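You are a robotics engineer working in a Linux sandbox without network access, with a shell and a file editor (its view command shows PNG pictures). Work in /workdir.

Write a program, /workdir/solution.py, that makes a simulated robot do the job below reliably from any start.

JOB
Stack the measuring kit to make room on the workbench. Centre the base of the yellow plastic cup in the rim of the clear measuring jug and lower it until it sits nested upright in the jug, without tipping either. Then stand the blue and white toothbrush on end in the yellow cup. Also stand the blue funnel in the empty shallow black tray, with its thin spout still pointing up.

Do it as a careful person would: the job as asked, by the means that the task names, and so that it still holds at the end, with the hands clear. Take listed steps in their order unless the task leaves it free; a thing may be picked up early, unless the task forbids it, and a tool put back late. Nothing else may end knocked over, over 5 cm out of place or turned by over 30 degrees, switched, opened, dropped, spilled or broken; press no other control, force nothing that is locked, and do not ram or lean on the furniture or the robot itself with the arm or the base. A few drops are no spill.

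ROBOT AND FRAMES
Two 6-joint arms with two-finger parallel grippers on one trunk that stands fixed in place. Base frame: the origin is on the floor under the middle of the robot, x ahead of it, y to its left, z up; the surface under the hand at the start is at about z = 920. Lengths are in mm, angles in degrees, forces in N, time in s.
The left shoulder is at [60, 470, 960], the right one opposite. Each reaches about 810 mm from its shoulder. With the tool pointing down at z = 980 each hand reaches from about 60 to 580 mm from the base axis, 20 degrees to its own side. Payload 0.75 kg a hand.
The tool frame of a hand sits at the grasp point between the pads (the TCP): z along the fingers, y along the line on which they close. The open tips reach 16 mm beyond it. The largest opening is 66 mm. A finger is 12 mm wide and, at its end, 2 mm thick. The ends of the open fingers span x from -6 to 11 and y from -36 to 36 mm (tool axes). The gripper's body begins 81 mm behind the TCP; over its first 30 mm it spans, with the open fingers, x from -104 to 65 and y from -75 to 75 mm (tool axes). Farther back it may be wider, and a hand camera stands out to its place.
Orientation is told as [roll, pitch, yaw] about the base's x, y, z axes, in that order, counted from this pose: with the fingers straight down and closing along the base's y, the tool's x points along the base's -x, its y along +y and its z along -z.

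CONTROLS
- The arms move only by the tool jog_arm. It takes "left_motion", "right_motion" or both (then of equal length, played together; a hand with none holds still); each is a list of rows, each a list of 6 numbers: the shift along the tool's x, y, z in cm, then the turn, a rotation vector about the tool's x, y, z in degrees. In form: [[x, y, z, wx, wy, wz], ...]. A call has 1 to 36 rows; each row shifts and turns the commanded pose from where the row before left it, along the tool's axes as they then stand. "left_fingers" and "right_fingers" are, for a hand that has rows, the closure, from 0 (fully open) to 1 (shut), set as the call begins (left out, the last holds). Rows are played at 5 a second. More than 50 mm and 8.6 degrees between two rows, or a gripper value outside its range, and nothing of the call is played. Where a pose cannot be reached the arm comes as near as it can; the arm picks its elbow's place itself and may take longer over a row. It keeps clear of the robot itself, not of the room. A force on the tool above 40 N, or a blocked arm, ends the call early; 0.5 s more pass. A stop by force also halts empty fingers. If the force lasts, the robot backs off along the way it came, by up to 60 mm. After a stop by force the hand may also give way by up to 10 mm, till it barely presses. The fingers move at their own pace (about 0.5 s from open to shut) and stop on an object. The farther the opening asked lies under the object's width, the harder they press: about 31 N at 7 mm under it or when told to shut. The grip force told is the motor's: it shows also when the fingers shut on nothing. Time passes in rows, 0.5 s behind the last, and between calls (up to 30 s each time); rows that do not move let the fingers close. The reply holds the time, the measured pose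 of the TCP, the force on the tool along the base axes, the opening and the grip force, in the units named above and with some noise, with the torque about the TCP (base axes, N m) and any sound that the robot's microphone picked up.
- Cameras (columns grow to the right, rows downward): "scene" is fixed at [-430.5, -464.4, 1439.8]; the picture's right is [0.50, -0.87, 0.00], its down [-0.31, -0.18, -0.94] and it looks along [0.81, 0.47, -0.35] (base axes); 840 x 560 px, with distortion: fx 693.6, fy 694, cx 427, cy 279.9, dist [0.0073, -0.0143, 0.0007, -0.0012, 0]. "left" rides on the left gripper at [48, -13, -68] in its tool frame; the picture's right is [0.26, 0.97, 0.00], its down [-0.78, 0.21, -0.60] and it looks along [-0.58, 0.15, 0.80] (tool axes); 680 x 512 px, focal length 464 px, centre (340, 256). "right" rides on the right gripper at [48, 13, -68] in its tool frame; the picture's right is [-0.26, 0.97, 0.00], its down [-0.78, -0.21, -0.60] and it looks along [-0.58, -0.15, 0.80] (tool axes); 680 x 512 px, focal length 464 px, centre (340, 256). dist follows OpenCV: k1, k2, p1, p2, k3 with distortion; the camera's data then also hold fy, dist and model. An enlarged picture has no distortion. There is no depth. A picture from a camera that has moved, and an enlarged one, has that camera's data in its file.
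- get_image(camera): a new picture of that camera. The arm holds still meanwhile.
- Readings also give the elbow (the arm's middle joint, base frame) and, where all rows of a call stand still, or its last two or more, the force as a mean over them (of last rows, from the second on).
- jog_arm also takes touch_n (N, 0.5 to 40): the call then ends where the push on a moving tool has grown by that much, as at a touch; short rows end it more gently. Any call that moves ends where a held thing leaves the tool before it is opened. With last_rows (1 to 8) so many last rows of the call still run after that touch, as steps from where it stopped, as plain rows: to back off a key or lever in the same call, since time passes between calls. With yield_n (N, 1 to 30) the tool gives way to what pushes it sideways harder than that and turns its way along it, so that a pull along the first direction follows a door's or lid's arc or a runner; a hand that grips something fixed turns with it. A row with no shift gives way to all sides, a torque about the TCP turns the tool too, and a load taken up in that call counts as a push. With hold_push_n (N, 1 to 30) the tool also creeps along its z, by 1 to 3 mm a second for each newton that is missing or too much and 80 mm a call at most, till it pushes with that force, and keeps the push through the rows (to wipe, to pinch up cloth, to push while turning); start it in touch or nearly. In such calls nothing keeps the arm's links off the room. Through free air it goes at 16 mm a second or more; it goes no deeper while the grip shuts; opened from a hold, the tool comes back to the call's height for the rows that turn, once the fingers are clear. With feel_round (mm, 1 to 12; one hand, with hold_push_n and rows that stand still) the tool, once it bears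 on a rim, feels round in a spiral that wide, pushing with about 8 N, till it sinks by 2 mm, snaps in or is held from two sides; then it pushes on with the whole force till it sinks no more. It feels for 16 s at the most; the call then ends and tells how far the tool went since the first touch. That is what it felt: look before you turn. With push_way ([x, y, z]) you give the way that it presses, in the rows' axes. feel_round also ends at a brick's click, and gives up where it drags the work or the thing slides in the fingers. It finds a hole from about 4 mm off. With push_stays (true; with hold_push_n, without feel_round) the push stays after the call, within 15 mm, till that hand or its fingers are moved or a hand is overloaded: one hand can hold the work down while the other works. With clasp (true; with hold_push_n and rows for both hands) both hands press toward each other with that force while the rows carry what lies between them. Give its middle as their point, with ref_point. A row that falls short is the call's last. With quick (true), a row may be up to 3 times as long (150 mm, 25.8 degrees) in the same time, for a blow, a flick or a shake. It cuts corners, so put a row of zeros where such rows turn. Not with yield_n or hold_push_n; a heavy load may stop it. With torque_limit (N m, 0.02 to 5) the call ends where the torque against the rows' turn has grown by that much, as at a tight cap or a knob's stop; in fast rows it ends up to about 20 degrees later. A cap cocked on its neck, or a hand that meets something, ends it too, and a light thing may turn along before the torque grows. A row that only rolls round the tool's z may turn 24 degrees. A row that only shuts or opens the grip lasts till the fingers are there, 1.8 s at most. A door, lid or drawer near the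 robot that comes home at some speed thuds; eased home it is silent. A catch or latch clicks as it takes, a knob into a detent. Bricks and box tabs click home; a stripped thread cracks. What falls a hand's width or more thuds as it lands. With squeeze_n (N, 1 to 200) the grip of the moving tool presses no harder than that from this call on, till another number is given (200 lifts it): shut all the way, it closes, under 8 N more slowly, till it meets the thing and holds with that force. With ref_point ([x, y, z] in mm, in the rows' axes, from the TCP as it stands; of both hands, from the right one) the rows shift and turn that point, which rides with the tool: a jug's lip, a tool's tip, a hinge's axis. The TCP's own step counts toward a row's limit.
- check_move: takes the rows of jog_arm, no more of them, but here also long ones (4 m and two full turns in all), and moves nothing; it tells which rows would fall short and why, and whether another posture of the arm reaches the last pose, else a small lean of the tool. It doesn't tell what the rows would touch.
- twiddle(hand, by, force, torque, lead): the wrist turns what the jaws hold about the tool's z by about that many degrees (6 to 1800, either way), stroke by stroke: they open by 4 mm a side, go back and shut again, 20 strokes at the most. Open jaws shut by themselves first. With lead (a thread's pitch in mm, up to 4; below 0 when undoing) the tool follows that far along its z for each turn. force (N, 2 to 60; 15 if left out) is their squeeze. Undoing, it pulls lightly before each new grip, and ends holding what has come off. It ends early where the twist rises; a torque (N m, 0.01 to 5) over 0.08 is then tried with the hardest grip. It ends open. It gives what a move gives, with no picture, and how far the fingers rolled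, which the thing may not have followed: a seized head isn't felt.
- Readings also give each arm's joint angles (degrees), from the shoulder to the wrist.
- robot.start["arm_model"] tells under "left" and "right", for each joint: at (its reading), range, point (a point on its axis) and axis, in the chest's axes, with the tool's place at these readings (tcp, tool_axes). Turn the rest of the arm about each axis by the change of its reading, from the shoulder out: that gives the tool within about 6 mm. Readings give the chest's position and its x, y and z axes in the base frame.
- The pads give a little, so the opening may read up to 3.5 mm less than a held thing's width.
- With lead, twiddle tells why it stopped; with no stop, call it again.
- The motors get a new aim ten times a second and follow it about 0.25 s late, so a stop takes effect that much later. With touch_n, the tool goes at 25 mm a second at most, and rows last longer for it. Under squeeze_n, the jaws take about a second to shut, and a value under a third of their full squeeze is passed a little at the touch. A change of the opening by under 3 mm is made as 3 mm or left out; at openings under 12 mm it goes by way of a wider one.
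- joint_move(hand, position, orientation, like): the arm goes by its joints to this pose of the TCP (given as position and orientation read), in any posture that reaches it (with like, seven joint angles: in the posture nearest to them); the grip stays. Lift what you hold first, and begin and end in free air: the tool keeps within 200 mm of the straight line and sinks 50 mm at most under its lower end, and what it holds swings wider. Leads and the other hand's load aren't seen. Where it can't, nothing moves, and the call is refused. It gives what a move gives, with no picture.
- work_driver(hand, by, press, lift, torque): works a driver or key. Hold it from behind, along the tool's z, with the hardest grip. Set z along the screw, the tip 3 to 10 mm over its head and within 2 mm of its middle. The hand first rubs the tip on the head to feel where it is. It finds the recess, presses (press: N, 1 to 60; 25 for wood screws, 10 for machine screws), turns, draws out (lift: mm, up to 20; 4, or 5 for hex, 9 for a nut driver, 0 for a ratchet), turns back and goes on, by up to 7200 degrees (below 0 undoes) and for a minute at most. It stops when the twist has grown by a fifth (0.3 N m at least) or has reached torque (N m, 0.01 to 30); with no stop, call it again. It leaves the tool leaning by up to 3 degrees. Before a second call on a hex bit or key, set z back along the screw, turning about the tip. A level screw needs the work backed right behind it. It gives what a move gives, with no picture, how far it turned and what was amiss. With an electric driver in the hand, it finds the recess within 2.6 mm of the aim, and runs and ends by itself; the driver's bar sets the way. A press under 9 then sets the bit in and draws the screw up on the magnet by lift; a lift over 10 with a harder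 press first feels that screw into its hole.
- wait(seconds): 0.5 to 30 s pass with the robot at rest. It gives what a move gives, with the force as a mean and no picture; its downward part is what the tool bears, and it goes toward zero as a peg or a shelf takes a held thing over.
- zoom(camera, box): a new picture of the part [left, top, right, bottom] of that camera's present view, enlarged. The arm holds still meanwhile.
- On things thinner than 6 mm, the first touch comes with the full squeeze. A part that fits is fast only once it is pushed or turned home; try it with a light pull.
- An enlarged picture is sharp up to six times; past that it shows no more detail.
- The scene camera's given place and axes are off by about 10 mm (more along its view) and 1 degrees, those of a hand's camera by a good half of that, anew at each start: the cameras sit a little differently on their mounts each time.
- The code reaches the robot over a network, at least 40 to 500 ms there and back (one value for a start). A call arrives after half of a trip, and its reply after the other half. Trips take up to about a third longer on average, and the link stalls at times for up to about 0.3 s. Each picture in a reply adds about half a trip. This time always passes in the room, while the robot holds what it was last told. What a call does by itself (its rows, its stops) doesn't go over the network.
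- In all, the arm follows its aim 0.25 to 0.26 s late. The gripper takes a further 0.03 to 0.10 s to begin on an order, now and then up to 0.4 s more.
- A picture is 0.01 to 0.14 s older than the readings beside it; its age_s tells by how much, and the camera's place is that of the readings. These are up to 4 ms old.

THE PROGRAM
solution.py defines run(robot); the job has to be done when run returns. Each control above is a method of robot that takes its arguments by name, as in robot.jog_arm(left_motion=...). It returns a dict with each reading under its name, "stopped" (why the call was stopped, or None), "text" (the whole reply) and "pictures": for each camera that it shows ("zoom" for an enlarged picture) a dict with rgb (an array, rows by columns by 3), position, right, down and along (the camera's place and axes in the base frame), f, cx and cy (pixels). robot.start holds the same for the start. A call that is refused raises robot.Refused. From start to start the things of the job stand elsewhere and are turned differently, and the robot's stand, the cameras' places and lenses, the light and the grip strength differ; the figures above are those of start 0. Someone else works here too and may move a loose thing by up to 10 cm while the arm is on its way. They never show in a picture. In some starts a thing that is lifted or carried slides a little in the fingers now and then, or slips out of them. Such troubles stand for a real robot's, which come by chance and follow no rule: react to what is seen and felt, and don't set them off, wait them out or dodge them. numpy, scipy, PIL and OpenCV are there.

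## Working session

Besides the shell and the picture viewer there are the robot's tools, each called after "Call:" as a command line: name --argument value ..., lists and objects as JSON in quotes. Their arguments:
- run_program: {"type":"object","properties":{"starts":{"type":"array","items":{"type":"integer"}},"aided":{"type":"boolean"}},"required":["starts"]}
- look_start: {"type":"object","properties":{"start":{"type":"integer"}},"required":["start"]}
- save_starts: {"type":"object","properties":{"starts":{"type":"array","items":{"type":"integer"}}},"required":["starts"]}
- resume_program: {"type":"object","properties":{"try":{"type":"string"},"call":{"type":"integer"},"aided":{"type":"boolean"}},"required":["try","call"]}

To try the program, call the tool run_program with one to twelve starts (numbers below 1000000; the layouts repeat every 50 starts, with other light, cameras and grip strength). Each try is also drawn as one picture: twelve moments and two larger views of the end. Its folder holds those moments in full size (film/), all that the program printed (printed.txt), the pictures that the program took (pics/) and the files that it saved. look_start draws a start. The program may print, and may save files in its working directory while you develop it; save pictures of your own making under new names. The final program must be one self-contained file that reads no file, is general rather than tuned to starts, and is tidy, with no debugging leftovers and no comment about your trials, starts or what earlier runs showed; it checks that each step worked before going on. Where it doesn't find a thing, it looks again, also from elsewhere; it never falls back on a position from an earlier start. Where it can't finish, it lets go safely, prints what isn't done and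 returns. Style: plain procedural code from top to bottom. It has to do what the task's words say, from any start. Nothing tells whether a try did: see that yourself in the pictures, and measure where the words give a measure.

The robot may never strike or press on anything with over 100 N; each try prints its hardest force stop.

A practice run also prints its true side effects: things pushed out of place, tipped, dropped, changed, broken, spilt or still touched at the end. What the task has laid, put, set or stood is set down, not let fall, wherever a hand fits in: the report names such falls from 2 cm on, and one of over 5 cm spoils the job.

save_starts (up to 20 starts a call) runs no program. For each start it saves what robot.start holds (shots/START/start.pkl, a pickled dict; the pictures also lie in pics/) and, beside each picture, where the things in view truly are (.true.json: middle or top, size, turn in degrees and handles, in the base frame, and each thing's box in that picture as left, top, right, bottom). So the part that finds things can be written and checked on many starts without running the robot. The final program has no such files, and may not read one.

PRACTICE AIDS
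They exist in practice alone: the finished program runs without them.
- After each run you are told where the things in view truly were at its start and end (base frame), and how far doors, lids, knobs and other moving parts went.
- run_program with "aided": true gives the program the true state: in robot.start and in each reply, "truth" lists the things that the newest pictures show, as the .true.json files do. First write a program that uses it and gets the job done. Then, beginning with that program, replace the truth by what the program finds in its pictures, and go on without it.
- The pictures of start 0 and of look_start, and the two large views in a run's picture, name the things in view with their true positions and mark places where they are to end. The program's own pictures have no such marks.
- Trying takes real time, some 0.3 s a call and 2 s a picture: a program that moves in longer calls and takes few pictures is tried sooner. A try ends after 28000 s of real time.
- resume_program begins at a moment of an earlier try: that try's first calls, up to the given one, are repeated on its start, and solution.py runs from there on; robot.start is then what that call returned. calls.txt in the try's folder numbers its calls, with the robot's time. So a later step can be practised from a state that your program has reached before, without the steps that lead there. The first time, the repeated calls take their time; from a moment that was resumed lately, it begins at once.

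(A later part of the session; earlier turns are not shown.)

```bash
cd /workdir && cat job.py
```

```text
# ---------------------------------------------------------------- planning

def hand_points(arm, gap):
    """Points on the outside of the fingers, their rail and the two cameras, in the tool frame."""
    fingers = [(x, side * (gap / 2 + 1.5 + 0.445 * min(h, 58)), 15.5 - h) for h in range(0, 90, 4)
               for x in (-1 - 0.4 * h, 9 + 0.25 * h) for side in (-1, 1)]
    boxes = [[(-20, 20), (-77, -40, 40, 77), (-73, -110)], [(-130, -104, -60), (-25, 25), (-100, -150)],
             [(37, 60), (13 * arm['side'] - 11, 13 * arm['side'] + 11), (-57, -80)]]
    return np.vstack([fingers] + [np.array(np.meshgrid(*box)).reshape(3, -1).T for box in boxes])


def into_jug(points, jug, margin):
    """How deep the points reach into the jug's wall, or into the ring that its handle may fill."""
    radius, height = np.linalg.norm((points - jug)[:, :2], axis=1), points[:, 2] - BENCH
    inside = radius - 47.5 - 10 * height / JUG_HEIGHT
    outside = np.maximum(np.minimum(72 - radius, JUG_HEIGHT - height), np.minimum(103 - radius, 125 - height))
    return max(np.max(np.minimum(inside, outside)) + margin, 0)


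def into_room(points, scene):
    """How deep the points reach into what stands on the bench."""
    ground = map_coordinates(scene['heights'], ((points[:, :2] - WORKPLACE[0]) / 5).T, order=0)
    return max(np.max(BENCH + ground + 10 - points[:, 2]), 0)


def note_height(scene, thing, radius, height):
    cell = (thing[0][:2] - WORKPLACE[0])[::-1] / 5
    cv2.circle(scene['heights'], (int(cell[0]), int(cell[1])), radius // 5, height, -1)


def crowding(arm, scene, pose, gap):
    """A cost for taking this pose: how far it strains the arm or brings the hand near other things."""
    points = placed(pose, hand_points(arm, gap))
    strain = solve(arm, *pose, 4)[1] + solve(arm, *raised(pose, 35), 4)[1]
    jug = into_jug(points, scene['jug'][0], 12) if scene['jug'] else 0
    return 5 * strain + jug + 0.3 * into_room(points[points[:, 2] > points[:, 2].min() + 25], scene)


def raised(pose, height):
    return pose[0] + height * UP, pose[1]


def relative(frame, pose):
    return frame[1].T @ (pose[0] - frame[0]), frame[1].T @ pose[1]


def carried(frame, held):
    return placed(frame, held[0]), frame[1] @ held[1]


def aimed(arm, point, pixel, axes, z):
    """The tool pose with these axes, at the height z, whose camera shows a point at this pixel."""
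    view = arm['views'][0]
    lens, way = (view['position'] - view['tool'][0]), rays(view, np.array([pixel], float))[0]
    lens, way = (axes @ view['tool'][1].T @ vector for vector in (lens, way))
    return point - way * (point[2] - z - lens[2]) / way[2] - lens, axes


def plan_descent(arm, held, jug):
    """Tool poses that bring the cup from over the jug's rim down to its floor, and their cost."""
    hand, cup = hand_points(arm, 6), placed(held, CUP[0][1])

    def pose_at(x, height):
        axes = attitude(x[4], x[2], 0, x[3])
        position = jug + [x[0], x[1], 0] - axes @ held[0]
        return position + UP * (BENCH + height - np.min(position[2] + cup @ axes[2])), axes

    def errors(x, height, before):
        pose = pose_at(x, height)
        touch = [into_jug(placed(pose, points), jug, 6) for points in (hand, cup)]
        lean = np.degrees(carried(pose, held)[1][:2, 2])
        return np.r_[x[:2] / (2 if height > 130 else 5), lean / 7, touch, solve(arm, *pose, 4)[1],
                     (x - before) / [15, 15, 12, 12, 15]]

    x, poses, cost = np.array([0, 0, 8, 0, bearing(jug - arm['shoulder']) + 15]), [], 0
    for height in (1, 15, 35, 60, 85, 110, 135, 160):
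        found = least_squares(errors, x, args=(height, x), max_nfev=40)
        x, cost = found.x, cost + found.cost
        poses.append(pose_at(x, height))
    return poses[::-1], cost


def plan_cup_grasp(arm, scene):
    """A pinch on the cup's wall, deep if it may be, that is clear of other things and suits the way into the jug."""
    cup, jug, options = scene['cup'], scene['jug'][0], []
    for pitch, height in product(range(4, 35, 6), (80, 86)):
        grasps = []
        for turned in range(-75, 110, 15):
            yaw = bearing(cup[0] - arm['shoulder']) + turned
            grasp = tip_pose(cup[0] + height * UP + 34.3 * heading(yaw + 90), attitude(yaw, pitch, 0, -4.5))
            grasps.append((crowding(arm, scene, grasp, 34) + abs(turned - 25) / 30, grasp))
        cost, grasp = min(grasps, key=lambda option: option[0])
        options.append((cost + plan_descent(arm, relative(grasp, cup), jug)[1] + height, grasp))
    return min(options, key=lambda option: option[0])[1]


def plan_brush_descent(arm, scene, held, start):
    """Tool poses that bring the brush's end from over the jug's rim to the cup's floor, and their cost."""
    hand, end, axis = hand_points(arm, 24), placed(held, (0, 0, -95)), held[1][:, 2]
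    cup, jug, q = scene['nested cup'][0], scene['jug'][0], solve(arm, *start)[0]
    facing, options = bearing(cup - arm['shoulder']), []
    level = np.array([0, 0, 1.0]) - axis[2] * axis
    for yaw, slant in product(facing + np.arange(-45, 46, 15), (10, 15, 20)):
        upright = np.c_[heading(yaw), heading(yaw + 90), UP] @ np.array([unit(level), np.cross(axis, unit(level)), axis])
        poses, foot = [], 25 - 96 * np.tan(np.radians(slant))
        for height, part in ((165, 0), (110, 0), (60, 0.5), (25, 0.9), (6, 1)):
            axes = rotation((8 + part * (slant - 8)) * heading(yaw + 90)) @ upright
            poses.append((on_bench(cup, height) + part * foot * heading(yaw) - axes @ end, axes))
        strain = sum(solve(arm, *pose, 4)[1] for pose in poses)
        points = placed(poses[-1], hand)
        low = max(BENCH + 70 - points[:, 2].min(), 0)
        swing = np.abs(solve(arm, *poses[0])[0] - q).max()
        awkward = abs(yaw - facing) / 15 + (slant - 10) / 2 + swing / 60
        options.append((5 * strain + 2 * into_jug(points, jug, 6) + 0.2 * low + awkward, poses))
    return min(options, key=lambda option: option[0])[::-1]


def astride(arm, brush, lean, spin, along):
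    """The tool pose with the fingertips on the bench on either side of a spot along the brush."""
    axes = attitude(bearing(-brush[1][:, 2]), lean, spin)
    sink = np.min((hand_points(arm, 30)[:4] - TIP) @ axes[2])
    return tip_pose(on_bench(placed(brush, (0, 0, along)), -sink), axes)


def plan_brush_grasp(arm, scene, brush):
    """A grasp on the brush's neck, leaning over its head so that the hand can stand it up, and its cost."""
    options = []
    for lean, spin in product(range(0, 36, 5), (0, 180)):
        grasp = astride(arm, brush, lean, spin, 46)
        later = plan_brush_descent(arm, scene, relative(grasp, brush), grasp)[1]
        options.append((crowding(arm, scene, grasp, 30) + later + abs(lean - 25) / 5, grasp))
    return min(options, key=lambda option: option[0])[::-1]


def plan_brush_fetch(arm, scene):
    """Any grasp on a brush that lies awkwardly, the pose that lays it where it first lay, and their cost."""
    options = []
    for flip in (0, 180):
        home = scene['brush at first'][0], turn('z', flip) @ scene['brush at first'][1]
        later = plan_brush_grasp(arm, scene, home)[1]
        for way in product(range(-50, 51, 10), (0, 180), (-55, -20, 46)):
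            grasp, place = astride(arm, scene['brush'], *way), astride(arm, home, *way)
            cost = crowding(arm, scene, grasp, 30) + crowding(arm, scene, place, 30) + later + abs(way[0]) / 15
            options.append((grasp, place, cost))
    return min(options, key=lambda option: option[2])


def plan_funnel_place(arm, scene, held):
    """The tool pose that stands the funnel in the tray with its tab towards a corner, and its cost."""
    tray, options = scene['tray'], []
    for corner in (42, 138, 222, 318):
        funnel = tray[1] @ turn('z', corner)
        axes = funnel @ held[1].T
        pose = tray[0] + FLOOR * UP - 3 * funnel[:, 0] - axes @ held[0], axes
        turned = abs(wrap(bearing(-axes[:, 0]) - bearing(tray[0] - arm['shoulder'])))
        options.append((crowding(arm, scene, pose, 30) + turned / 20, pose))
    return min(options, key=lambda option: option[0])[::-1]


def plan_funnel_grasp(arm, scene):
    funnel, options = scene['funnel'], []
    for pitch in range(6, 42, 7):
        for turned in range(-60, 61, 15):
            grasp = tip_pose(funnel[0] + 90 * UP, attitude(bearing(funnel[0] - arm['shoulder']) + turned, pitch))
            later = plan_funnel_place(arm, scene, relative(grasp, funnel))[1]
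            options.append((crowding(arm, scene, grasp, 40) + later + abs(turned) / 30 + pitch / 7, grasp))
    return min(options, key=lambda option: option[0])[1]


# ---------------------------------------------------------------- looking for things

FINDERS = {'cup': find_cup, 'jug': find_jug, 'nested cup': find_nested_cup, 'brush': find_brush,
           'funnel': find_funnel, 'tray': find_tray}


def apart(first, second):
    return np.linalg.norm((first[0] - second[0])[:2])


def reachable(arm, pose):
    """The pose, pitched outwards about the fingertips as far as it takes to reach it."""
    point = placed(pose, TIP)
    for pitch in range(0, 70, 2):
        leaned = tip_pose(point, rotation(pitch * unit(np.cross(point - arm['shoulder'], UP))) @ pose[1])
        if not solve(arm, *leaned, 2)[1]:
            return leaned
    return pose


def rise(arm, z=TRAVEL, speed=25):
    """Lift the fingertips straight up to this height."""
    return tip(arm)[2] > z - 5 or go(arm, reachable(arm, raised(tool(arm), z - tip(arm)[2])), speed)


def travel(arm, pose, gap=None, z=TRAVEL, speed=40):
    """Go to a pose by way of a height at which the fingertips clear the things of the job."""
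    lower = max(z - placed(pose, TIP)[2], 0)
    return (rise(arm, z) and go(arm, reachable(arm, raised(pose, lower)), speed, gap, straight=False)
            and (not lower or go(arm, reachable(arm, pose), 25)))


def overhead(arm, point, z):
    """Look down on a point between the open fingers, from straight above it if the arm reaches."""
    poses = [aimed(arm, point, (340, 175), attitude(bearing(point - arm['shoulder']), pitch, spin * arm['side']), z)
             for pitch in range(24, 70, 4) for spin in (165, 155, 145)]
    travel(arm, min(poses, key=lambda pose: solve(arm, *pose, 2)[1]), OPENING)
    return look(arm)


def locate(arm, scene, name):
    """Find a thing afresh from above, looking round if it does not show there; returns the view from above."""
    for tries in range(4):
        guess, seen = scene[name], None
        if guess:
            view = overhead(arm, guess[0] + 30 * UP, (1215 if name in ('jug', 'nested cup') else 1190) + 15 * tries)
            seen = FINDERS[name]([view], around(guess[0], 250))
        if not seen:
            print(f'looking round for the {name}')
            rise(arm)
            seen = FINDERS[name](survey(arm), WORKPLACE)
        scene[name] = seen or guess
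        if seen and guess and apart(seen, guess) < 30:
            return view
        if not seen and (tries or not guess):
            break
    return None


def post(arm, scene, name, pitch, attempt):
    """Stand the idle arm where it sees a thing from the side, and align its view with the scene."""
    away, arm['post'] = scene[name][0] - arm['shoulder'], None
    for k in range(attempt, attempt + 3):
        poses = [station(arm, arm['side'] * bearing(away) + (0, -8, 8)[k % 3], np.linalg.norm(away[:2]) - back,
                         1190, pitch, 0) for back in range(260 + 30 * (k % 3), 480, 20)]
        travel(arm, min(poses, key=lambda pose: solve(arm, *pose, 2)[1]), OPENING)
        view = look(arm)
        seen = FINDERS[name]([view], around(scene[name][0], 200))
        print('post', name, seen and scene[name][0] - seen[0])  #D
        if seen:
            arm['post'] = dict(view=view, seen=seen, bias=(scene[name][0] - seen[0]) * (apart(seen, scene[name]) < 16))
            return


def watch(arm, scene, name):
    """The posted arm's view, and whether the thing is 'still', 'moved' or 'gone'; notes where it went."""
    view, first = look(arm), arm['post']
    if not first:
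        return view, 'still'
    if name == 'tray' and tray_outline(view, first['seen']) > 0.6 * tray_outline(first['view'], first['seen']):
        hidden = first['seen'][0] + first['bias'], first['seen'][1]
    else:
        hidden = None
    view['position'] = view['position'] + first['bias']
    seen = FINDERS[name]([view], around(scene[name][0], 220)) or hidden
    print('watch', name, seen and seen[0] - scene[name][0], seen is hidden)  #D
    if seen and apart(seen, scene[name]) < 8:
        return view, 'still'
    print(f'the {name} is not where it was')
    scene[name] = seen or scene[name]
    return view, 'moved' if seen else 'gone'


# ---------------------------------------------------------------- holding things

# For each thing: its model, the opening before the pinch and the range of openings that hold it.
GRIPS = {'cup': (CUP, 34, 0.9, 8), 'brush': (BRUSH, 30, 4, 18), 'funnel': (FUNNEL, 40, 9, 22)}


def holds(arm, name):
    return GRIPS[name][2] < arm['gap'] < GRIPS[name][3]


def close_in(arm, scene, name, grasp, far, near):
    """Come to the offset near from a grasp, following the thing by sight; the grasp, or None if it has gone."""
    if not travel(arm, (grasp[0] + far, grasp[1]), OPENING):
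        return None
    for k in range(4):
        seen, agree, share = refit(name, scene[name], look(arm))
        moved = apart(seen, scene[name])
        print('close', name, agree, round(share, 2), seen[0] - scene[name][0], angle(seen[1][:, 2], UP))  #D
        if agree < 20 or share < 0.45 or moved > 12:
            break
        grasp, scene[name] = carried(seen, relative(scene[name], grasp)), seen
        if k and moved < 3.5:
            return grasp
        if not go(arm, reachable(arm, (grasp[0] + near, grasp[1])), 20, GRIPS[name][1]):
            return None
        settle(arm, reachable(arm, (grasp[0] + near, grasp[1])), 1.5)
    print(f'the {name} is not where it was')
    return None


def pinch(arm, scene, name):
    """Shut the fingers on a thing and lift it a little; returns how it lies in the hand, or None."""
    arm['picked'] = tool(arm)
    if (any(set_fingers(arm, 0) for _ in range(3)) and holds(arm, name)
            and go(arm, reachable(arm, raised(arm['picked'], 20)), 8) and holds(arm, name)):
        return relative(arm['picked'], scene[name])
    print(f'the fingers do not hold the {name}')
    print('gap', arm['gap'])  #D
    return None


def in_hand(arm, name, held, views):
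    """How a held thing lies in the tool frame now, or None: it can slide on the pads and turn between them."""
    frame, fits = tool(arm), []
    for pivot in (0, -12, 12, -24, 24, -36, 36):
        start = carried(frame, carried((TIP - turn('y', pivot) @ TIP, turn('y', pivot)), held))
        fits.append(fit(GRIPS[name][0], start, views, [4, 1.5, 5, 2.5, 10, 2.5], (tip(arm), frame[1]), (50, 25, 10, 4)))
        pose, agree, share = max(fits, key=lambda found: found[1])
        if share > 0.5:
            break
    now = relative(frame, pose)
    print('in hand', len(fits), agree, round(share, 2), now[0], now[1][:, 2] * 57.3, 'was', held[0], held[1][:, 2] * 57.3, 'gap', arm['gap'])  #D
    return now if holds(arm, name) and agree > 20 and share > 0.3 else None


def brush_in_hand(arm, held, view):
    """The same for the brush, which the fingers hide from their own camera: its blue grip is sought in a side view."""
    frame, along = tool(arm), range(-67, -4, 6)
    grip = [(x, 0, z) for x in (-3, 3) for z in along]
    beside = [(x, 0, z) for x in (-11, 11) for z in along] + [(x, 0, z) for x in (-2, 2) for z in (-86, -81, -76, 4, 9, 14)]
    shifts, options = np.array(list(product(range(-14, 15, 2), [0], range(-14, 15, 2)))), []
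    for pivot in np.arange(-30, 31, 1.5):
        turned = carried((TIP - turn('y', pivot) @ TIP, turn('y', pivot)), held)
        inside, outside = (np.nan_to_num(sample(colour(view, 'blue'), project(view, placed(frame, placed(turned, spots) + shifts[:, None]))))
                           for spots in (grip, beside))
        scores = inside.mean(axis=1) - outside.mean(axis=1) - np.linalg.norm(shifts, axis=1) / 200 - abs(pivot) / 300
        options.append((scores.max(), (turned[0] + shifts[np.argmax(scores)], turned[1])))
    score, now = max(options, key=lambda option: option[0])
    now = relative(frame, fit(BRUSH[:1], carried(frame, now), [view], [2, 0, 2, 0, 1.5, 0], (tip(arm), frame[1]), (5, 3))[0])
    print('brush in hand', round(score, 2), now[0], now[1][:, 2] * 57.3, 'was', held[0], held[1][:, 2] * 57.3, 'gap', arm['gap'])  #D
    return now if holds(arm, 'brush') and score > 0.2 else None


def follow(arm, poses, speed, learn=True):
    """Pass through tool poses in one move."""
    path, start = [], tool(arm)
    for pose in poses:
        swing = turn_between(start[1], pose[1])
        count = int(max(np.linalg.norm(pose[0] - start[0]), 4 * np.linalg.norm(swing)) / speed) + 1
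        path += [inverse(arm, start[0] + t * (pose[0] - start[0]), start[1] @ rotation(t * swing))
                 for t in np.arange(1, count + 1) / count]
        start = pose
    return all(q is not None for q in path) and play(arm, path + path[-1:], learn=learn)


def let_go(arm, name):
    """Set a thing that is still held down where it was picked up; then lift the empty hand clear."""
    if holds(arm, name):
        print(f'putting the {name} back')
        if np.linalg.norm(tool(arm)[0] - arm['picked'][0]) > 60:
            travel(arm, raised(arm['picked'], 30), z=1245 if name == 'brush' else 1185, speed=25)
        go(arm, arm['picked'], 6, learn=False)
    if arm['gap'] < 20:
        set_fingers(arm, 24)
    rise(arm)


# ---------------------------------------------------------------- the cup

def take_cup(arm, scene):
    """Pinch the cup's wall and lift it; returns how it lies in the hand, or None."""
    grasp = plan_cup_grasp(arm, scene)
    grasp = close_in(arm, scene, 'cup', grasp, 80 * UP + 35 * unit(grasp[1][:, 0] * [1, 1, 0]), 37 * UP)
    if not (grasp and go(arm, grasp, 10)):
        return None
    settle(arm, grasp, 2)
    held = pinch(arm, scene, 'cup')
    return held and in_hand(arm, 'cup', held, [look(arm)])


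def peek_at_jug(arm, scene, entry):
    """Carry the cup to where the hand's camera sees the jug past it; whether it is found from there."""
    pose = aimed(arm, scene['jug'][0] + 90 * UP, (520, 95), entry[1], entry[0][2] + 5)
    seen = go(arm, reachable(arm, pose), 20) and find_jug([look(arm)], around(scene['jug'][0], 200))
    print('peek', seen and seen[0] - scene['jug'][0])  #D
    scene['jug'] = seen or scene['jug']
    return bool(seen)


def lower_cup(arm, observer, scene, held):
    """Centre the held cup over the jug, lower it to the jug's floor and open the fingers."""
    if not rise(arm, 1185, 20):
        return
    peeked = False
    for _ in range(5):
        entry = plan_descent(arm, held, scene['jug'][0])[0][0]
        if not go(arm, reachable(arm, entry), 20):
            return
        before, held = held, in_hand(arm, 'cup', held, [look(arm)])
        if not held:
            return
        state = watch(observer, scene, 'jug')[1]
        if state == 'gone' and not peeked:
            peeked = peek_at_jug(arm, scene, entry)
            if not peeked:
                return
        elif state != 'moved' and np.linalg.norm(held[0] - before[0]) < 6:
            break
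    else:
        return
    poses = plan_descent(arm, held, scene['jug'][0])[0]
    held = follow(arm, poses[1:5], 12) and in_hand(arm, 'cup', held, [look(arm)])
    if not held:
        return
    poses = plan_descent(arm, held, scene['jug'][0])[0]
    if not follow(arm, poses[5:7], 8):
        return
    settle(arm, poses[6], 1.5)
    follow(arm, poses[7:], 4, learn=False)
    print('down', miss(arm, poses[7]))  #D
    set_fingers(arm, 12)
    follow(arm, [reachable(arm, raised(tool(arm), 20)), poses[4], poses[3]], 10)
    set_fingers(arm, 24)
    scene['cup'] = scene['jug']


def nest_cup(arm, observer, scene):
    for attempt in range(7):
        view = locate(arm, scene, 'cup')
        jug = view and jug_around(view, scene['cup'])
        if jug:
            scene['jug'], scene['nested cup'] = jug, find_nested_cup([view], around(jug[0], 100))
            return bool(scene['nested cup'])
        if not view or attempt == 6 or not locate(arm, scene, 'jug'):
            return False
        post(observer, scene, 'jug', 28, attempt)
        held = take_cup(arm, scene)
        if held:
            lower_cup(arm, observer, scene, held)
        let_go(arm, 'cup')


# ---------------------------------------------------------------- the toothbrush

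def take_brush(arm, scene, grasp):
    """Pinch the brush, the fingertips just on the bench, and lift it; returns how it lies in the hand, or None."""
    along = scene['brush'][1][:, 2]
    aside = ((scene['brush'][0] - placed(grasp, TIP)) @ along - 14) * (grasp[1][:, 0] @ along < 0)
    grasp = close_in(arm, scene, 'brush', grasp, 80 * UP + min(aside, 0) * along, 22 * UP)
    if not (grasp and go(arm, raised(grasp, 7), 8)):
        return None
    settle(arm, raised(grasp, 7), 1.2)
    go(arm, raised(grasp, -2), 3, gap=20, learn=False)
    print('brush down', miss(arm, grasp), angle(grasp[1][:, 2], -UP))  #D
    set_fingers(arm, 20)
    print('brush up', miss(arm, grasp))  #D
    return pinch(arm, scene, 'brush')


def lower_brush(arm, observer, scene, held):
    """Turn the held brush upright over the cup, lower its end to the cup's floor and open the fingers."""
    if not rise(arm, 1195, 20):
        return
    for k in range(6):
        poses = plan_brush_descent(arm, scene, held, tool(arm))[0]
        if not go(arm, reachable(arm, raised(poses[0], 0 if k else 15)), 20, straight=k > 0):
            return
        jug = relative(scene['nested cup'], scene['jug'])
        view, state = watch(observer, scene, 'nested cup')
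        scene['jug'] = carried(scene['nested cup'], jug)
        before, held = held, brush_in_hand(arm, held, view)
        if state == 'gone' or not held:
            return
        if k and state == 'still' and np.linalg.norm(placed(held, (0, 0, -95)) - placed(before, (0, 0, -95))) < 6:
            break
    else:
        return
    poses = plan_brush_descent(arm, scene, held, tool(arm))[0]
    if not follow(arm, poses[1:4], 12):
        return
    follow(arm, poses[4:], 4, learn=False)
    print('down', miss(arm, poses[4]))  #D
    set_fingers(arm, 24)
    position, axes = tool(arm)
    go(arm, reachable(arm, (position - 45 * axes[:, 2], axes)), 12)


def fetch_brush(arm, scene, grasp, place):
    """Lay the brush down at a place from which it can be stood up."""
    held = take_brush(arm, scene, grasp)
    if held and travel(arm, raised(place, 30), speed=25):
        arm['picked'], scene['brush'] = place, carried(place, held)
    let_go(arm, 'brush')


def stand_brush(arm, observer, scene):
    for attempt in range(9):
        post(observer, scene, 'nested cup', 32, attempt)
        if not locate(arm, scene, 'brush'):
            return False
        scene.setdefault('brush at first', scene['brush'])
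        grasp, cost = plan_brush_grasp(arm, scene, scene['brush'])
        fetch = cost > 30 and plan_brush_fetch(arm, scene)
        print('brush cost', cost, fetch and fetch[2])  #D
        if fetch and fetch[2] < cost - 12:
            fetch_brush(arm, scene, *fetch[:2])
            continue
        held = take_brush(arm, scene, grasp)
        if held:
            lower_brush(arm, observer, scene, held)
        let_go(arm, 'brush')
        view = held and locate(arm, scene, 'nested cup')
        if view and any(stands_in(seen, scene['nested cup']) for seen in (view, look(observer))):
            note_height(scene, scene['jug'], 80, 200)
            return True
        scene['jug'] = view and jug_around(view, scene['nested cup']) or scene['jug']
    return False


# ---------------------------------------------------------------- the funnel

def take_funnel(arm, scene):
    """Pinch the funnel's spout and lift it; returns how it lies in the hand, or None."""
    grasp = plan_funnel_grasp(arm, scene)
    back = unit(grasp[1][:, 0] * [1, 1, 0])
    grasp = close_in(arm, scene, 'funnel', grasp, 76 * UP + 70 * back, 50 * UP + 20 * back)
    if not (grasp and go(arm, grasp, 10)):
        return None
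    settle(arm, grasp, 1.5)
    held = pinch(arm, scene, 'funnel')
    return held and in_hand(arm, 'funnel', held, [look(arm)])


def lower_funnel(arm, observer, scene, held):
    """Carry the held funnel over the tray, lower it to the tray's floor and open the fingers."""
    if not rise(arm, tip(arm)[2] + 35, 12):
        return
    for _ in range(5):
        pose = plan_funnel_place(arm, scene, held)[0]
        if not go(arm, reachable(arm, raised(pose, 45)), 15):
            return
        view, state = watch(observer, scene, 'tray')
        held = in_hand(arm, 'funnel', held, [view, look(arm)])
        if state == 'gone' or not held:
            return
        if state == 'still':
            break
    else:
        return
    pose = plan_funnel_place(arm, scene, held)[0]
    if not go(arm, raised(pose, 22), 8):
        return
    settle(arm, raised(pose, 22), 2)
    go(arm, raised(pose, -1), 5, learn=False)
    print('down', miss(arm, pose))  #D
    set_fingers(arm, 36)
    scene['funnel'] = scene['tray']


def stand_funnel(arm, observer, scene):
    for attempt in range(7):
        view = locate(arm, scene, 'funnel')
        if view and in_tray(view, scene['funnel']):
            return True
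        if not view or attempt == 6 or not locate(arm, scene, 'tray'):
            return False
        post(observer, scene, 'tray', 16, attempt)
        held = take_funnel(arm, scene)
        if held:
            lower_funnel(arm, observer, scene, held)
        let_go(arm, 'funnel')


# ---------------------------------------------------------------- the job

def look_round(robot, right, left):
    """Calibrate both arms and find the things of the job."""
    for arm in (right, left):
        arm['views'] = [look(arm, robot.start['pictures'][arm['hand']])] + survey(arm)
        calibrate(arm)
        print('cal', arm['offset'], arm['mount'])  #D
    link(right, left)
    scene = {name: FINDERS[name](arm['views'], WORKPLACE)
             for arm, names in ((right, ('cup', 'jug', 'brush')), (left, ('funnel', 'tray'))) for name in names}
    scene['heights'] = map_heights(right['views'] + left['views'])
    if scene['cup']:
        note_height(scene, scene['cup'], 55, 0)
    return scene


def run(robot):
    right, left = new_arm(robot, 'right'), new_arm(robot, 'left')
    scene = look_round(robot, right, left)
    nested = nest_cup(right, left, scene)
    done = {'the cup nested in the jug': nested,
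            'the toothbrush stood in the cup': nested and stand_brush(right, left, scene),
            'the funnel stood in the tray': stand_funnel(left, right, scene)}
    for arm in (right, left):
        travel(arm, station(arm, *SURVEY[0]), OPENING)
    for step, worked in done.items():
        print(('done: ' if worked else 'NOT done: ') + step)
```

```bash
cd /workdir && cat core.py
```

```text
"""Nest the cup in the jug, stand the toothbrush in the cup and the funnel in the tray.

Lengths are in mm and angles in degrees. Each arm first looks round the bench and calibrates
its joints and its camera from those pictures; all later poses are the calibrated ones.
"""
from itertools import product

import cv2
import numpy as np
from scipy.ndimage import map_coordinates
from scipy.optimize import least_squares
from scipy.spatial.transform import Rotation

BENCH, TRAVEL = 920.0, 1160.0
UP = np.array([0.0, 0.0, 1.0])
DOWN = np.diag([-1.0, 1.0, -1.0])
WOOD = np.float32([160, 118, 70])
WORKPLACE = np.array([[200.0, -700.0], [840.0, 700.0]])

# The robot. A pose is (position, axes); TIP is the middle of the fingertips in the tool frame.
JOINT_LOW = np.array([-170.0, -100.0, 5.0, -170.0, 8.0, -172.0])
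JOINT_HIGH = np.array([170.0, 67.0, 170.0, 170.0, 123.0, 172.0])
TIP = np.array([4.2, 0.0, 15.5])
TIP_CORNERS = np.array([[9.0, -33, 15.5], [-0.7, -33, 15.8], [9.0, 33, 15.5], [-0.7, 33, 15.8]])
OPENING, REACH = 66.0, 601.0

# Look-round poses: bearing towards the other arm, reach, height, pitch, spin.
SURVEY = [(5, 240, 1215, 0, 0), (28, 260, 1215, 0, 0), (50, 320, 1205, 0, 0),
          (42, 400, 1230, 18, 85), (46, 460, 1260, 36, 165), (28, 400, 1270, 34, 165),
          (8, 340, 1270, 32, 165), (15, 330, 1220, 12, 85)]


# ---------------------------------------------------------------- geometry

def turn(axis, degrees):
    c, s = np.cos(np.radians(degrees)), np.sin(np.radians(degrees))
    return np.array({'x': [[1, 0, 0], [0, c, -s], [0, s, c]],
                     'y': [[c, 0, s], [0, 1, 0], [-s, 0, c]],
                     'z': [[c, -s, 0], [s, c, 0], [0, 0, 1]]}[axis])


def rotation(vector):
    return Rotation.from_rotvec(vector, degrees=True).as_matrix()


def turn_between(axes_from, axes_to):
    return Rotation.from_matrix(axes_from.T @ axes_to).as_rotvec(degrees=True)


def unit(vector):
    return vector / np.linalg.norm(vector, axis=-1, keepdims=True)


def heading(degrees):
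    return turn('z', degrees)[:, 0]


def bearing(vector):
    return np.degrees(np.arctan2(vector[1], vector[0]))


def angle(a, b):
    return np.degrees(np.arccos(np.clip(unit(a) @ unit(b), -1, 1)))


def wrap(degrees, period=360):
    return (degrees + period / 2) % period - period / 2


def on_bench(xy, height=0.0):
    return np.array([xy[0], xy[1], BENCH + height])


def ring(radius, height, count=48):
    a = np.linspace(0, 2 * np.pi, count, endpoint=False)
    return np.c_[radius * np.cos(a), radius * np.sin(a), np.full(count, float(height))]


def attitude(yaw, pitch, spin=0.0, roll=0.0):
    """Tool axes with the fingers pitched from straight down towards the heading yaw."""
    return turn('z', yaw) @ turn('x', roll) @ turn('y', -pitch) @ turn('z', spin) @ DOWN


def forward(arm, q):
    axes = turn('z', q[0]) @ turn('y', q[1])
    elbow = arm['shoulder'] + axes @ [60, 0, 300]
    axes = axes @ turn('y', q[2])
    wrist = elbow + 300 * axes[:, 2]
    axes = axes @ turn('z', q[3]) @ turn('y', q[4]) @ turn('z', q[5])
    return wrist + 200 * axes[:, 2], axes


def solve(arm, position, axes, margin=0.0):
    """Joint angles for a tool pose, and by how much it lies beyond the reach and the joints' ranges."""
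    wrist = position - 200 * axes[:, 2] - arm['shoulder']
    upper, crook = np.hypot(60, 300), np.arctan2(60, 300)
    cosine = np.clip((wrist @ wrist - upper ** 2 - 300 ** 2) / (600 * upper), -1, 1)
    bend = np.arccos(cosine)
    lift = (np.arctan2(np.hypot(*wrist[:2]), wrist[2]) - crook
            - np.arctan2(300 * np.sin(bend), upper + 300 * cosine))
    q = np.r_[bearing(wrist), np.degrees([lift, bend + crook])]
    m = (turn('z', q[0]) @ turn('y', q[1] + q[2])).T @ axes
    q = np.r_[q, bearing(m[:, 2]), np.degrees(np.arccos(np.clip(m[2, 2], -1, 1))),
              bearing([-m[2, 0], m[2, 1]])]
    beyond = np.maximum(JOINT_LOW - q + arm['offset'], q - arm['offset'] - JOINT_HIGH) + margin
    return q, np.maximum(beyond, 0).sum() + max(np.linalg.norm(wrist) - REACH + 2 * margin, 0)


def inverse(arm, position, axes):
    """Joint angles for a tool pose, or None where it is out of reach."""
    q, beyond = solve(arm, position, axes)
    return None if beyond else q


def corrected(arm, q, position, axes):
    """Where a frame on the hand truly is when the joints read q and the frame reads so."""
    (p0, r0), (p1, r1) = forward(arm, q), forward(arm, q + arm['offset'])
    return p1 + r1 @ r0.T @ (position - p0), r1 @ r0.T @ axes


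# ---------------------------------------------------------------- moving

def new_arm(robot, hand):
    side = 1 if hand == 'right' else -1
    shoulder = np.array(robot.start['chest position']) + robot.start['arm_model'][hand]['point'][1]
    arm = dict(robot=robot, hand=hand, side=side, shoulder=shoulder, views=[], offset=np.zeros(6),
               mount=np.zeros(6), way=np.zeros(6), fingers=None,
               lag=np.c_[[0.2 * side, 0.65, 0.25, -0.4 * side, 0.1, 0], [0.2, 1.0, 0.6, 0.5, 0.3, 0.3]],
               doubt=np.tile(np.diag([0.1, 0.05]), (6, 1, 1)))
    take_readings(arm, robot.start)
    arm['command'] = arm['q'].copy()
    return arm


def take_readings(arm, reply):
    hand, side = arm['hand'], arm['side']
    arm['q'] = np.delete(reply[hand + '_joint angles'], 2) * [side, 1, 1, side, 1, side]
    arm['read'] = (np.array(reply[hand + '_position']),
                   Rotation.from_euler('xyz', reply[hand + '_orientation'], degrees=True).as_matrix() @ DOWN)
    arm['gap'] = reply[hand + '_finger_gap']


def tool(arm):
    return corrected(arm, arm['q'], *arm['read'])


def tip(arm):
    position, axes = tool(arm)
    return position + axes @ TIP


def rows_between(start, end):
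    shift, swing = end[0] - start[0], turn_between(start[1], end[1])
    count = int(max(np.linalg.norm(shift) / 48, np.linalg.norm(swing) / 8.4)) + 1
    return [np.r_[(start[1] @ rotation(swing * k / count)).T @ shift / 10 / count, swing / count].tolist()
            for k in range(count)]


def learn_lag(arm, driven, travel):
    """Kalman update of each joint's sag and of its friction band from where it came to rest."""
    for j in range(6):
        arm['doubt'][j] += np.diag([0.01, 0.004]) * (0.3 + travel / 60)
        if driven[j]:
            h = np.array([1.0, -arm['way'][j]])
            gain = arm['doubt'][j] @ h / (h @ arm['doubt'][j] @ h + 0.015)
            arm['lag'][j] += gain * (arm['q'][j] - arm['command'][j] - h @ arm['lag'][j])
            arm['doubt'][j] -= np.outer(gain, h @ arm['doubt'][j])
    arm['lag'][:, 1] = np.clip(arm['lag'][:, 1], 0.05, [0.6, 1.6, 1.2, 0.9, 0.7, 0.6])


def play(arm, path, gap=None, learn=True, slack=False):
    """Drive through joint angles, aiming past each by the joint's lag, or not if slack. False if stopped."""
    hand, at, rows, commands = arm['hand'], arm['q'].copy(), [], []
    command, moved, start = arm['command'].copy(), np.zeros(6, bool), tip(arm)
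    for q in path:
        step = q - arm['offset'] - at
        active = np.abs(step) > 0.07
        arm['way'] = np.where(active, np.sign(step), arm['way'] * (not slack))
        at[active] += step[active]
        moved |= active
        aim = np.where(active | slack, at - arm['lag'][:, 0] + arm['way'] * arm['lag'][:, 1], command)
        new = rows_between(forward(arm, command), forward(arm, aim))
        commands += [command + (aim - command) * (k + 1) / len(new) for k in range(len(new))]
        rows, command = rows + new, aim
    fingers = {} if gap is None else {hand + '_fingers': 1 - gap / OPENING}
    for k in range(0, len(rows), 36):
        try:
            reply = arm['robot'].jog_arm(**{hand + '_motion': rows[k:k + 36]}, **fingers)
        except arm['robot'].Refused as reason:
            print(f'{hand} arm refused: {reason}')
            return False
        take_readings(arm, reply)
        arm['command'] = commands[k:k + 36][-1]
        if reply['stopped']:
            print(f'{hand} arm stopped: {reply["stopped"]}')
            arm['command'] = arm['q'] - arm['lag'][:, 0]
            arm['doubt'] += np.diag([0.5, 0.0])
            return False
    if learn:
        learn_lag(arm, moved, np.linalg.norm(tip(arm) - start))
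    return True


def eased(span):
    """Fractions of a move that takes span rows at full speed, with a soft start and end."""
    count = int(np.ceil(1.5 * span)) + 1
    t = np.arange(1, count + 1) / count
    return t * t * (3 - 2 * t)


def line_path(arm, start, end, speed=30.0):
    """Joint angles along a straight move between two tool poses, or None if out of reach."""
    shift, swing = end[0] - start[0], turn_between(start[1], end[1])
    span = max(np.linalg.norm(shift) / speed, np.linalg.norm(swing) / (speed / 4))
    path = [inverse(arm, start[0] + t * shift, start[1] @ rotation(t * swing)) for t in eased(span)]
    if any(q is None for q in path) or (len(path) > 1 and np.abs(np.diff(path, axis=0)).max() > 25):
        return None
    return path


def joint_path(arm, q0, q1, speed=35.0):
    shift = np.linalg.norm(forward(arm, q1)[0] - forward(arm, q0)[0])
    return [q0 + t * (q1 - q0) for t in eased(max(shift / speed, np.abs(q1 - q0).max() / (speed / 4)))]


def miss(arm, pose):
    return tip(arm) - pose[0] - pose[1] @ TIP


def settle(arm, pose, within=1.0):
    """Correct what friction left of the way to a pose."""
    goal = inverse(arm, *pose)
    for _ in range(4):
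        there = np.linalg.norm(miss(arm, pose)) < within and np.linalg.norm(turn_between(tool(arm)[1], pose[1])) < 1
        if goal is None or there or not play(arm, [goal] * 3):
            break


def go(arm, pose, speed=30.0, gap=None, straight=True, learn=True):
    """Move the tool to a pose, on a line or else by its joints. False if it did not get there."""
    goal = inverse(arm, *pose)
    if goal is None:
        return False
    path = line_path(arm, tool(arm), pose, speed) if straight else None
    return play(arm, path or joint_path(arm, arm['q'] + arm['offset'], goal, speed), gap, learn)


def set_fingers(arm, gap):
    """Open or shut the fingers while the arm rests where it is, pushing on nothing."""
    return play(arm, [arm['q'] + arm['offset']] * 5, gap, learn=False, slack=True)


def tip_pose(point, axes):
    return point - axes @ TIP, axes


# ---------------------------------------------------------------- pictures

def balanced(rgb):
    """The picture with its colours scaled so that the bench has the colour WOOD."""
    pixels = cv2.blur(rgb, (3, 3))[::3, ::3].reshape(-1, 3).astype(np.float32) + 2
    red, yellow = np.log(pixels[:, 0] / pixels[:, 1]), np.log(pixels[:, 1] / pixels[:, 2])
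    wood = (pixels[:, 0] > 75) & (np.abs(red - 0.31) < 0.11) & (np.abs(yellow - 0.53) < 0.22)
    gain = WOOD / np.median(pixels[wood], axis=0) if wood.mean() > 0.04 else 1.0
    return (rgb * gain).astype(np.float32)


def place_view(arm, view):
    position, axes = corrected(arm, view['q'], *view['read'])
    view['position'], view['axes'] = position + axes @ arm['mount'][:3], axes @ rotation(arm['mount'][3:])
    view['tool'] = corrected(arm, view['q'], *view['read_tool'])


def look(arm, picture=None):
    picture = picture or arm['robot'].get_image(camera=arm['hand'])['pictures'][arm['hand']]
    lens = np.array([[picture['f'], 0, picture['cx']], [0, picture.get('fy', picture['f']), picture['cy']], [0, 0, 1]])
    rgb = cv2.undistort(picture['rgb'], lens, np.array(picture['dist'])) if 'dist' in picture else picture['rgb']
    axes = Rotation.from_matrix(np.c_[picture['right'], picture['down'], picture['along']]).as_matrix()
    view = dict(rgb=balanced(rgb), lens=lens, q=arm['q'].copy(), read=(np.array(picture['position']), axes),
                read_tool=arm['read'], gap=arm['gap'], arm=arm)
    place_view(arm, view)
    return view


def project(view, points):
    seen = (points - view['position']) @ view['axes'] @ view['lens'].T
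    return seen[..., :2] / np.maximum(seen[..., 2:], 1.0)


def rays(view, pixels):
    return np.c_[pixels, np.ones(len(pixels))] @ np.linalg.inv(view['lens']).T @ view['axes'].T


def unproject(view, pixels, z=BENCH):
    way = rays(view, pixels)
    return view['position'] + way * (z - view['position'][2]) / way[:, 2:]


def plan_matrix(view, z, step, area):
    """Homography from a plan's pixels (columns along y, rows along x) to the picture's."""
    return view['lens'] @ view['axes'].T @ np.c_[[0, step, 0], [step, 0, 0], np.r_[area[0], z] - view['position']]


def plan(view, image, z, step, area=WORKPLACE):
    """An image of this view redrawn as a plan of an area at the level z; zero where the view ends."""
    matrix = plan_matrix(view, z, step, area)
    rows, columns = ((area[1] - area[0]) / step).astype(int)
    depth = matrix[2, 0] * np.arange(columns) + matrix[2, 1] * np.arange(rows)[:, None] + matrix[2, 2]
    flat = cv2.warpPerspective(image.astype(np.float32), matrix, (columns, rows),
                               flags=cv2.INTER_LINEAR | cv2.WARP_INVERSE_MAP)
    return flat * ((depth > 30) & (depth < 700)).astype(np.float32)


def hues(view):
    smooth = cv2.GaussianBlur(view['rgb'], (0, 0), 0.8) + 4
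    return np.log(smooth[..., 0] / smooth[..., 1]), np.log(smooth[..., 1] / smooth[..., 2]), smooth.max(axis=2)


def morph(mask, operation, size):
    return cv2.morphologyEx(mask.astype(np.uint8), operation, np.ones((size, size), np.uint8)) > 0


def wood_mask(view):
    red, yellow, bright = hues(view)
    return (bright > 70) & (np.abs(red - 0.3) < 0.16) & (yellow > 0.2) & (yellow < 0.78)


# ---------------------------------------------------------------- calibration

def grain(view, step):
    """The plan of the wood's fine pattern in a view, and where it is valid."""
    mask = morph(morph(wood_mask(view), cv2.MORPH_CLOSE, 11), cv2.MORPH_ERODE, 7)
    valid = (plan(view, mask, BENCH, step) > 0.99).astype(np.float32)
    grey = plan(view, cv2.GaussianBlur(np.log(view['rgb'].mean(axis=2) + 10), (0, 0), 0.7 * step), BENCH, step)
    fine, coarse = (cv2.GaussianBlur(grey * valid, (0, 0), s) / (cv2.GaussianBlur(valid, (0, 0), s) + 1e-4)
                    for s in (1.0, 5.0))
    return np.clip(fine - coarse, -0.08, 0.08) * valid, valid, plan_matrix(view, BENCH, step, WORKPLACE)


def match_grain(first, second, reach, half=14):
    """Pixels of the same spots of the bench in two views, or None."""
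    shared = morph(first[1] * second[1], cv2.MORPH_ERODE, 13).astype(np.uint8)
    if shared.sum() < 2000:
        return None
    edge, pairs = half + reach, []
    one, two = np.pad(first[0], edge), np.pad(second[0], edge)
    spots = cv2.goodFeaturesToTrack(first[0], 70, 0.01, 10, mask=shared, blockSize=7)
    for x, y in [] if spots is None else spots[:, 0].astype(int):
        score = cv2.matchTemplate(two[y:y + 2 * edge + 1, x:x + 2 * edge + 1],
                                  one[y + reach:y + edge + half + 1, x + reach:x + edge + half + 1], cv2.TM_CCOEFF_NORMED)
        _, best, _, (i, j) = cv2.minMaxLoc(score)
        if best > 0.62 and 0 < i < 2 * reach and 0 < j < 2 * reach:
            before, after = np.array([score[j, i - 1], score[j - 1, i]]), np.array([score[j, i + 1], score[j + 1, i]])
            peak = np.array([i, j]) + 0.5 * (before - after) / (before + after - 2 * best - 1e-9)
            pairs.append([(x, y), peak - reach + (x, y)])
    if len(pairs) < 9:
        return None
    a, b = np.array(pairs, np.float32).transpose(1, 0, 2).copy()
    agree = cv2.estimateAffine2D(a, b, ransacReprojThreshold=1.8)[1].ravel() > 0
    if agree.sum() < max(8, 0.4 * len(pairs)):
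        return None
    return (cv2.perspectiveTransform(a[agree][None], first[2])[0].astype(float),
            cv2.perspectiveTransform(b[agree][None], second[2])[0].astype(float))


def find_fingers(arm):
    """The open fingers, which stay dark in every view, and the four corners of their tips."""
    stack = np.sort([cv2.GaussianBlur(view['rgb'][..., 0], (0, 0), 0.8) for view in arm['views']], axis=0)
    brightest = stack[-2][:, ::arm['side']]
    count, labels = cv2.connectedComponents(
        morph(brightest < 0.62 * np.median(brightest[:100]), cv2.MORPH_OPEN, 3).astype(np.uint8))
    corners, fingers = [], np.zeros(labels.shape, bool)
    for root, upper, lower in ((labels[280:380, :50], (0.45, -0.9), (1, -0.1)),
                               (labels[200:300, -50:], (-0.7, -0.7), (-1, 0.25))):
        finger = labels == np.bincount(root.ravel(), minlength=count + 1)[1:].argmax() + 1
        fingers |= finger
        points = np.argwhere(finger[:300])[:, ::-1]
        corners += [points[np.argmax(points @ upper)], points[np.argmax(points @ lower)]]
    corners = np.array(corners, float)
    if arm['side'] < 0:
        corners[:, 0] = labels.shape[1] - 1 - corners[:, 0]
    arm['fingers'] = morph(fingers[:, ::arm['side']], cv2.MORPH_DILATE, 7)
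    return corners


def softened(errors):
    return errors / (1 + errors ** 2 / 2) ** 0.25


def calibrate(arm):
    """Fit the joints' offsets and the camera's mounting so that the views agree on the bench and the fingertips."""
    views, corners = arm['views'], find_fingers(arm)
    spread = np.array([0.3, 0.3, 2.5, 2.5, 3.0, 4, 4, 4, 0.7, 0.7, 0.7])

    def errors(x, matches):
        arm['offset'], arm['mount'] = np.r_[0, x[:5] * spread[:5]], x[5:] * spread[5:]
        for view in views:
            place_view(arm, view)
        tips = np.mean([project(view, view['tool'][0] + (TIP_CORNERS * [1, arm['side'], 1]) @ view['tool'][1].T)
                        for view in views], axis=0)
        spots = [(project(views[j], unproject(views[i], a)) - b).ravel() for i, j, a, b in matches]
        return np.r_[x, softened((tips - corners).ravel() / 1.5), softened(np.concatenate([[]] + spots))]

    x = np.zeros(len(spread))
    for step, reach in ((1.6, 36), (1.0, 10)):
        grains = [grain(view, step) for view in views]
        matches = [(i, j, *found) for i in range(len(views)) for j in range(i)
                   if (found := match_grain(grains[i], grains[j], reach))]
        x = least_squares(errors, x, args=(matches,), max_nfev=25).x
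        errors(x, matches)


def link(right, left):
    """Fit both base joints' offsets so that the two arms agree on the bench between them."""
    grains = [[grain(view, 1.3) for view in arm['views']] for arm in (right, left)]
    matches = [(a, b, *found) for a, first in zip(right['views'], grains[0]) for b, second in zip(left['views'], grains[1])
               if (found := match_grain(first, second, 24))]

    def errors(x):
        right['offset'][0], left['offset'][0] = x
        for view in right['views'] + left['views']:
            place_view(view['arm'], view)
        apart = [(unproject(a, p) - unproject(b, q))[:, :2].ravel() for a, b, p, q in matches]
        return np.r_[x, softened(np.concatenate([[]] + apart))]

    errors(least_squares(errors, np.zeros(2)).x)


def station(arm, towards, reach, z, pitch, spin):
    yaw = arm['side'] * towards
    return np.r_[(arm['shoulder'] + reach * heading(yaw))[:2], z], attitude(yaw, pitch, arm['side'] * spin)


def survey(arm):
    views = []
    for place in SURVEY:
        go(arm, station(arm, *place), speed=40, gap=OPENING, straight=False)
        views.append(look(arm))
    return views
```

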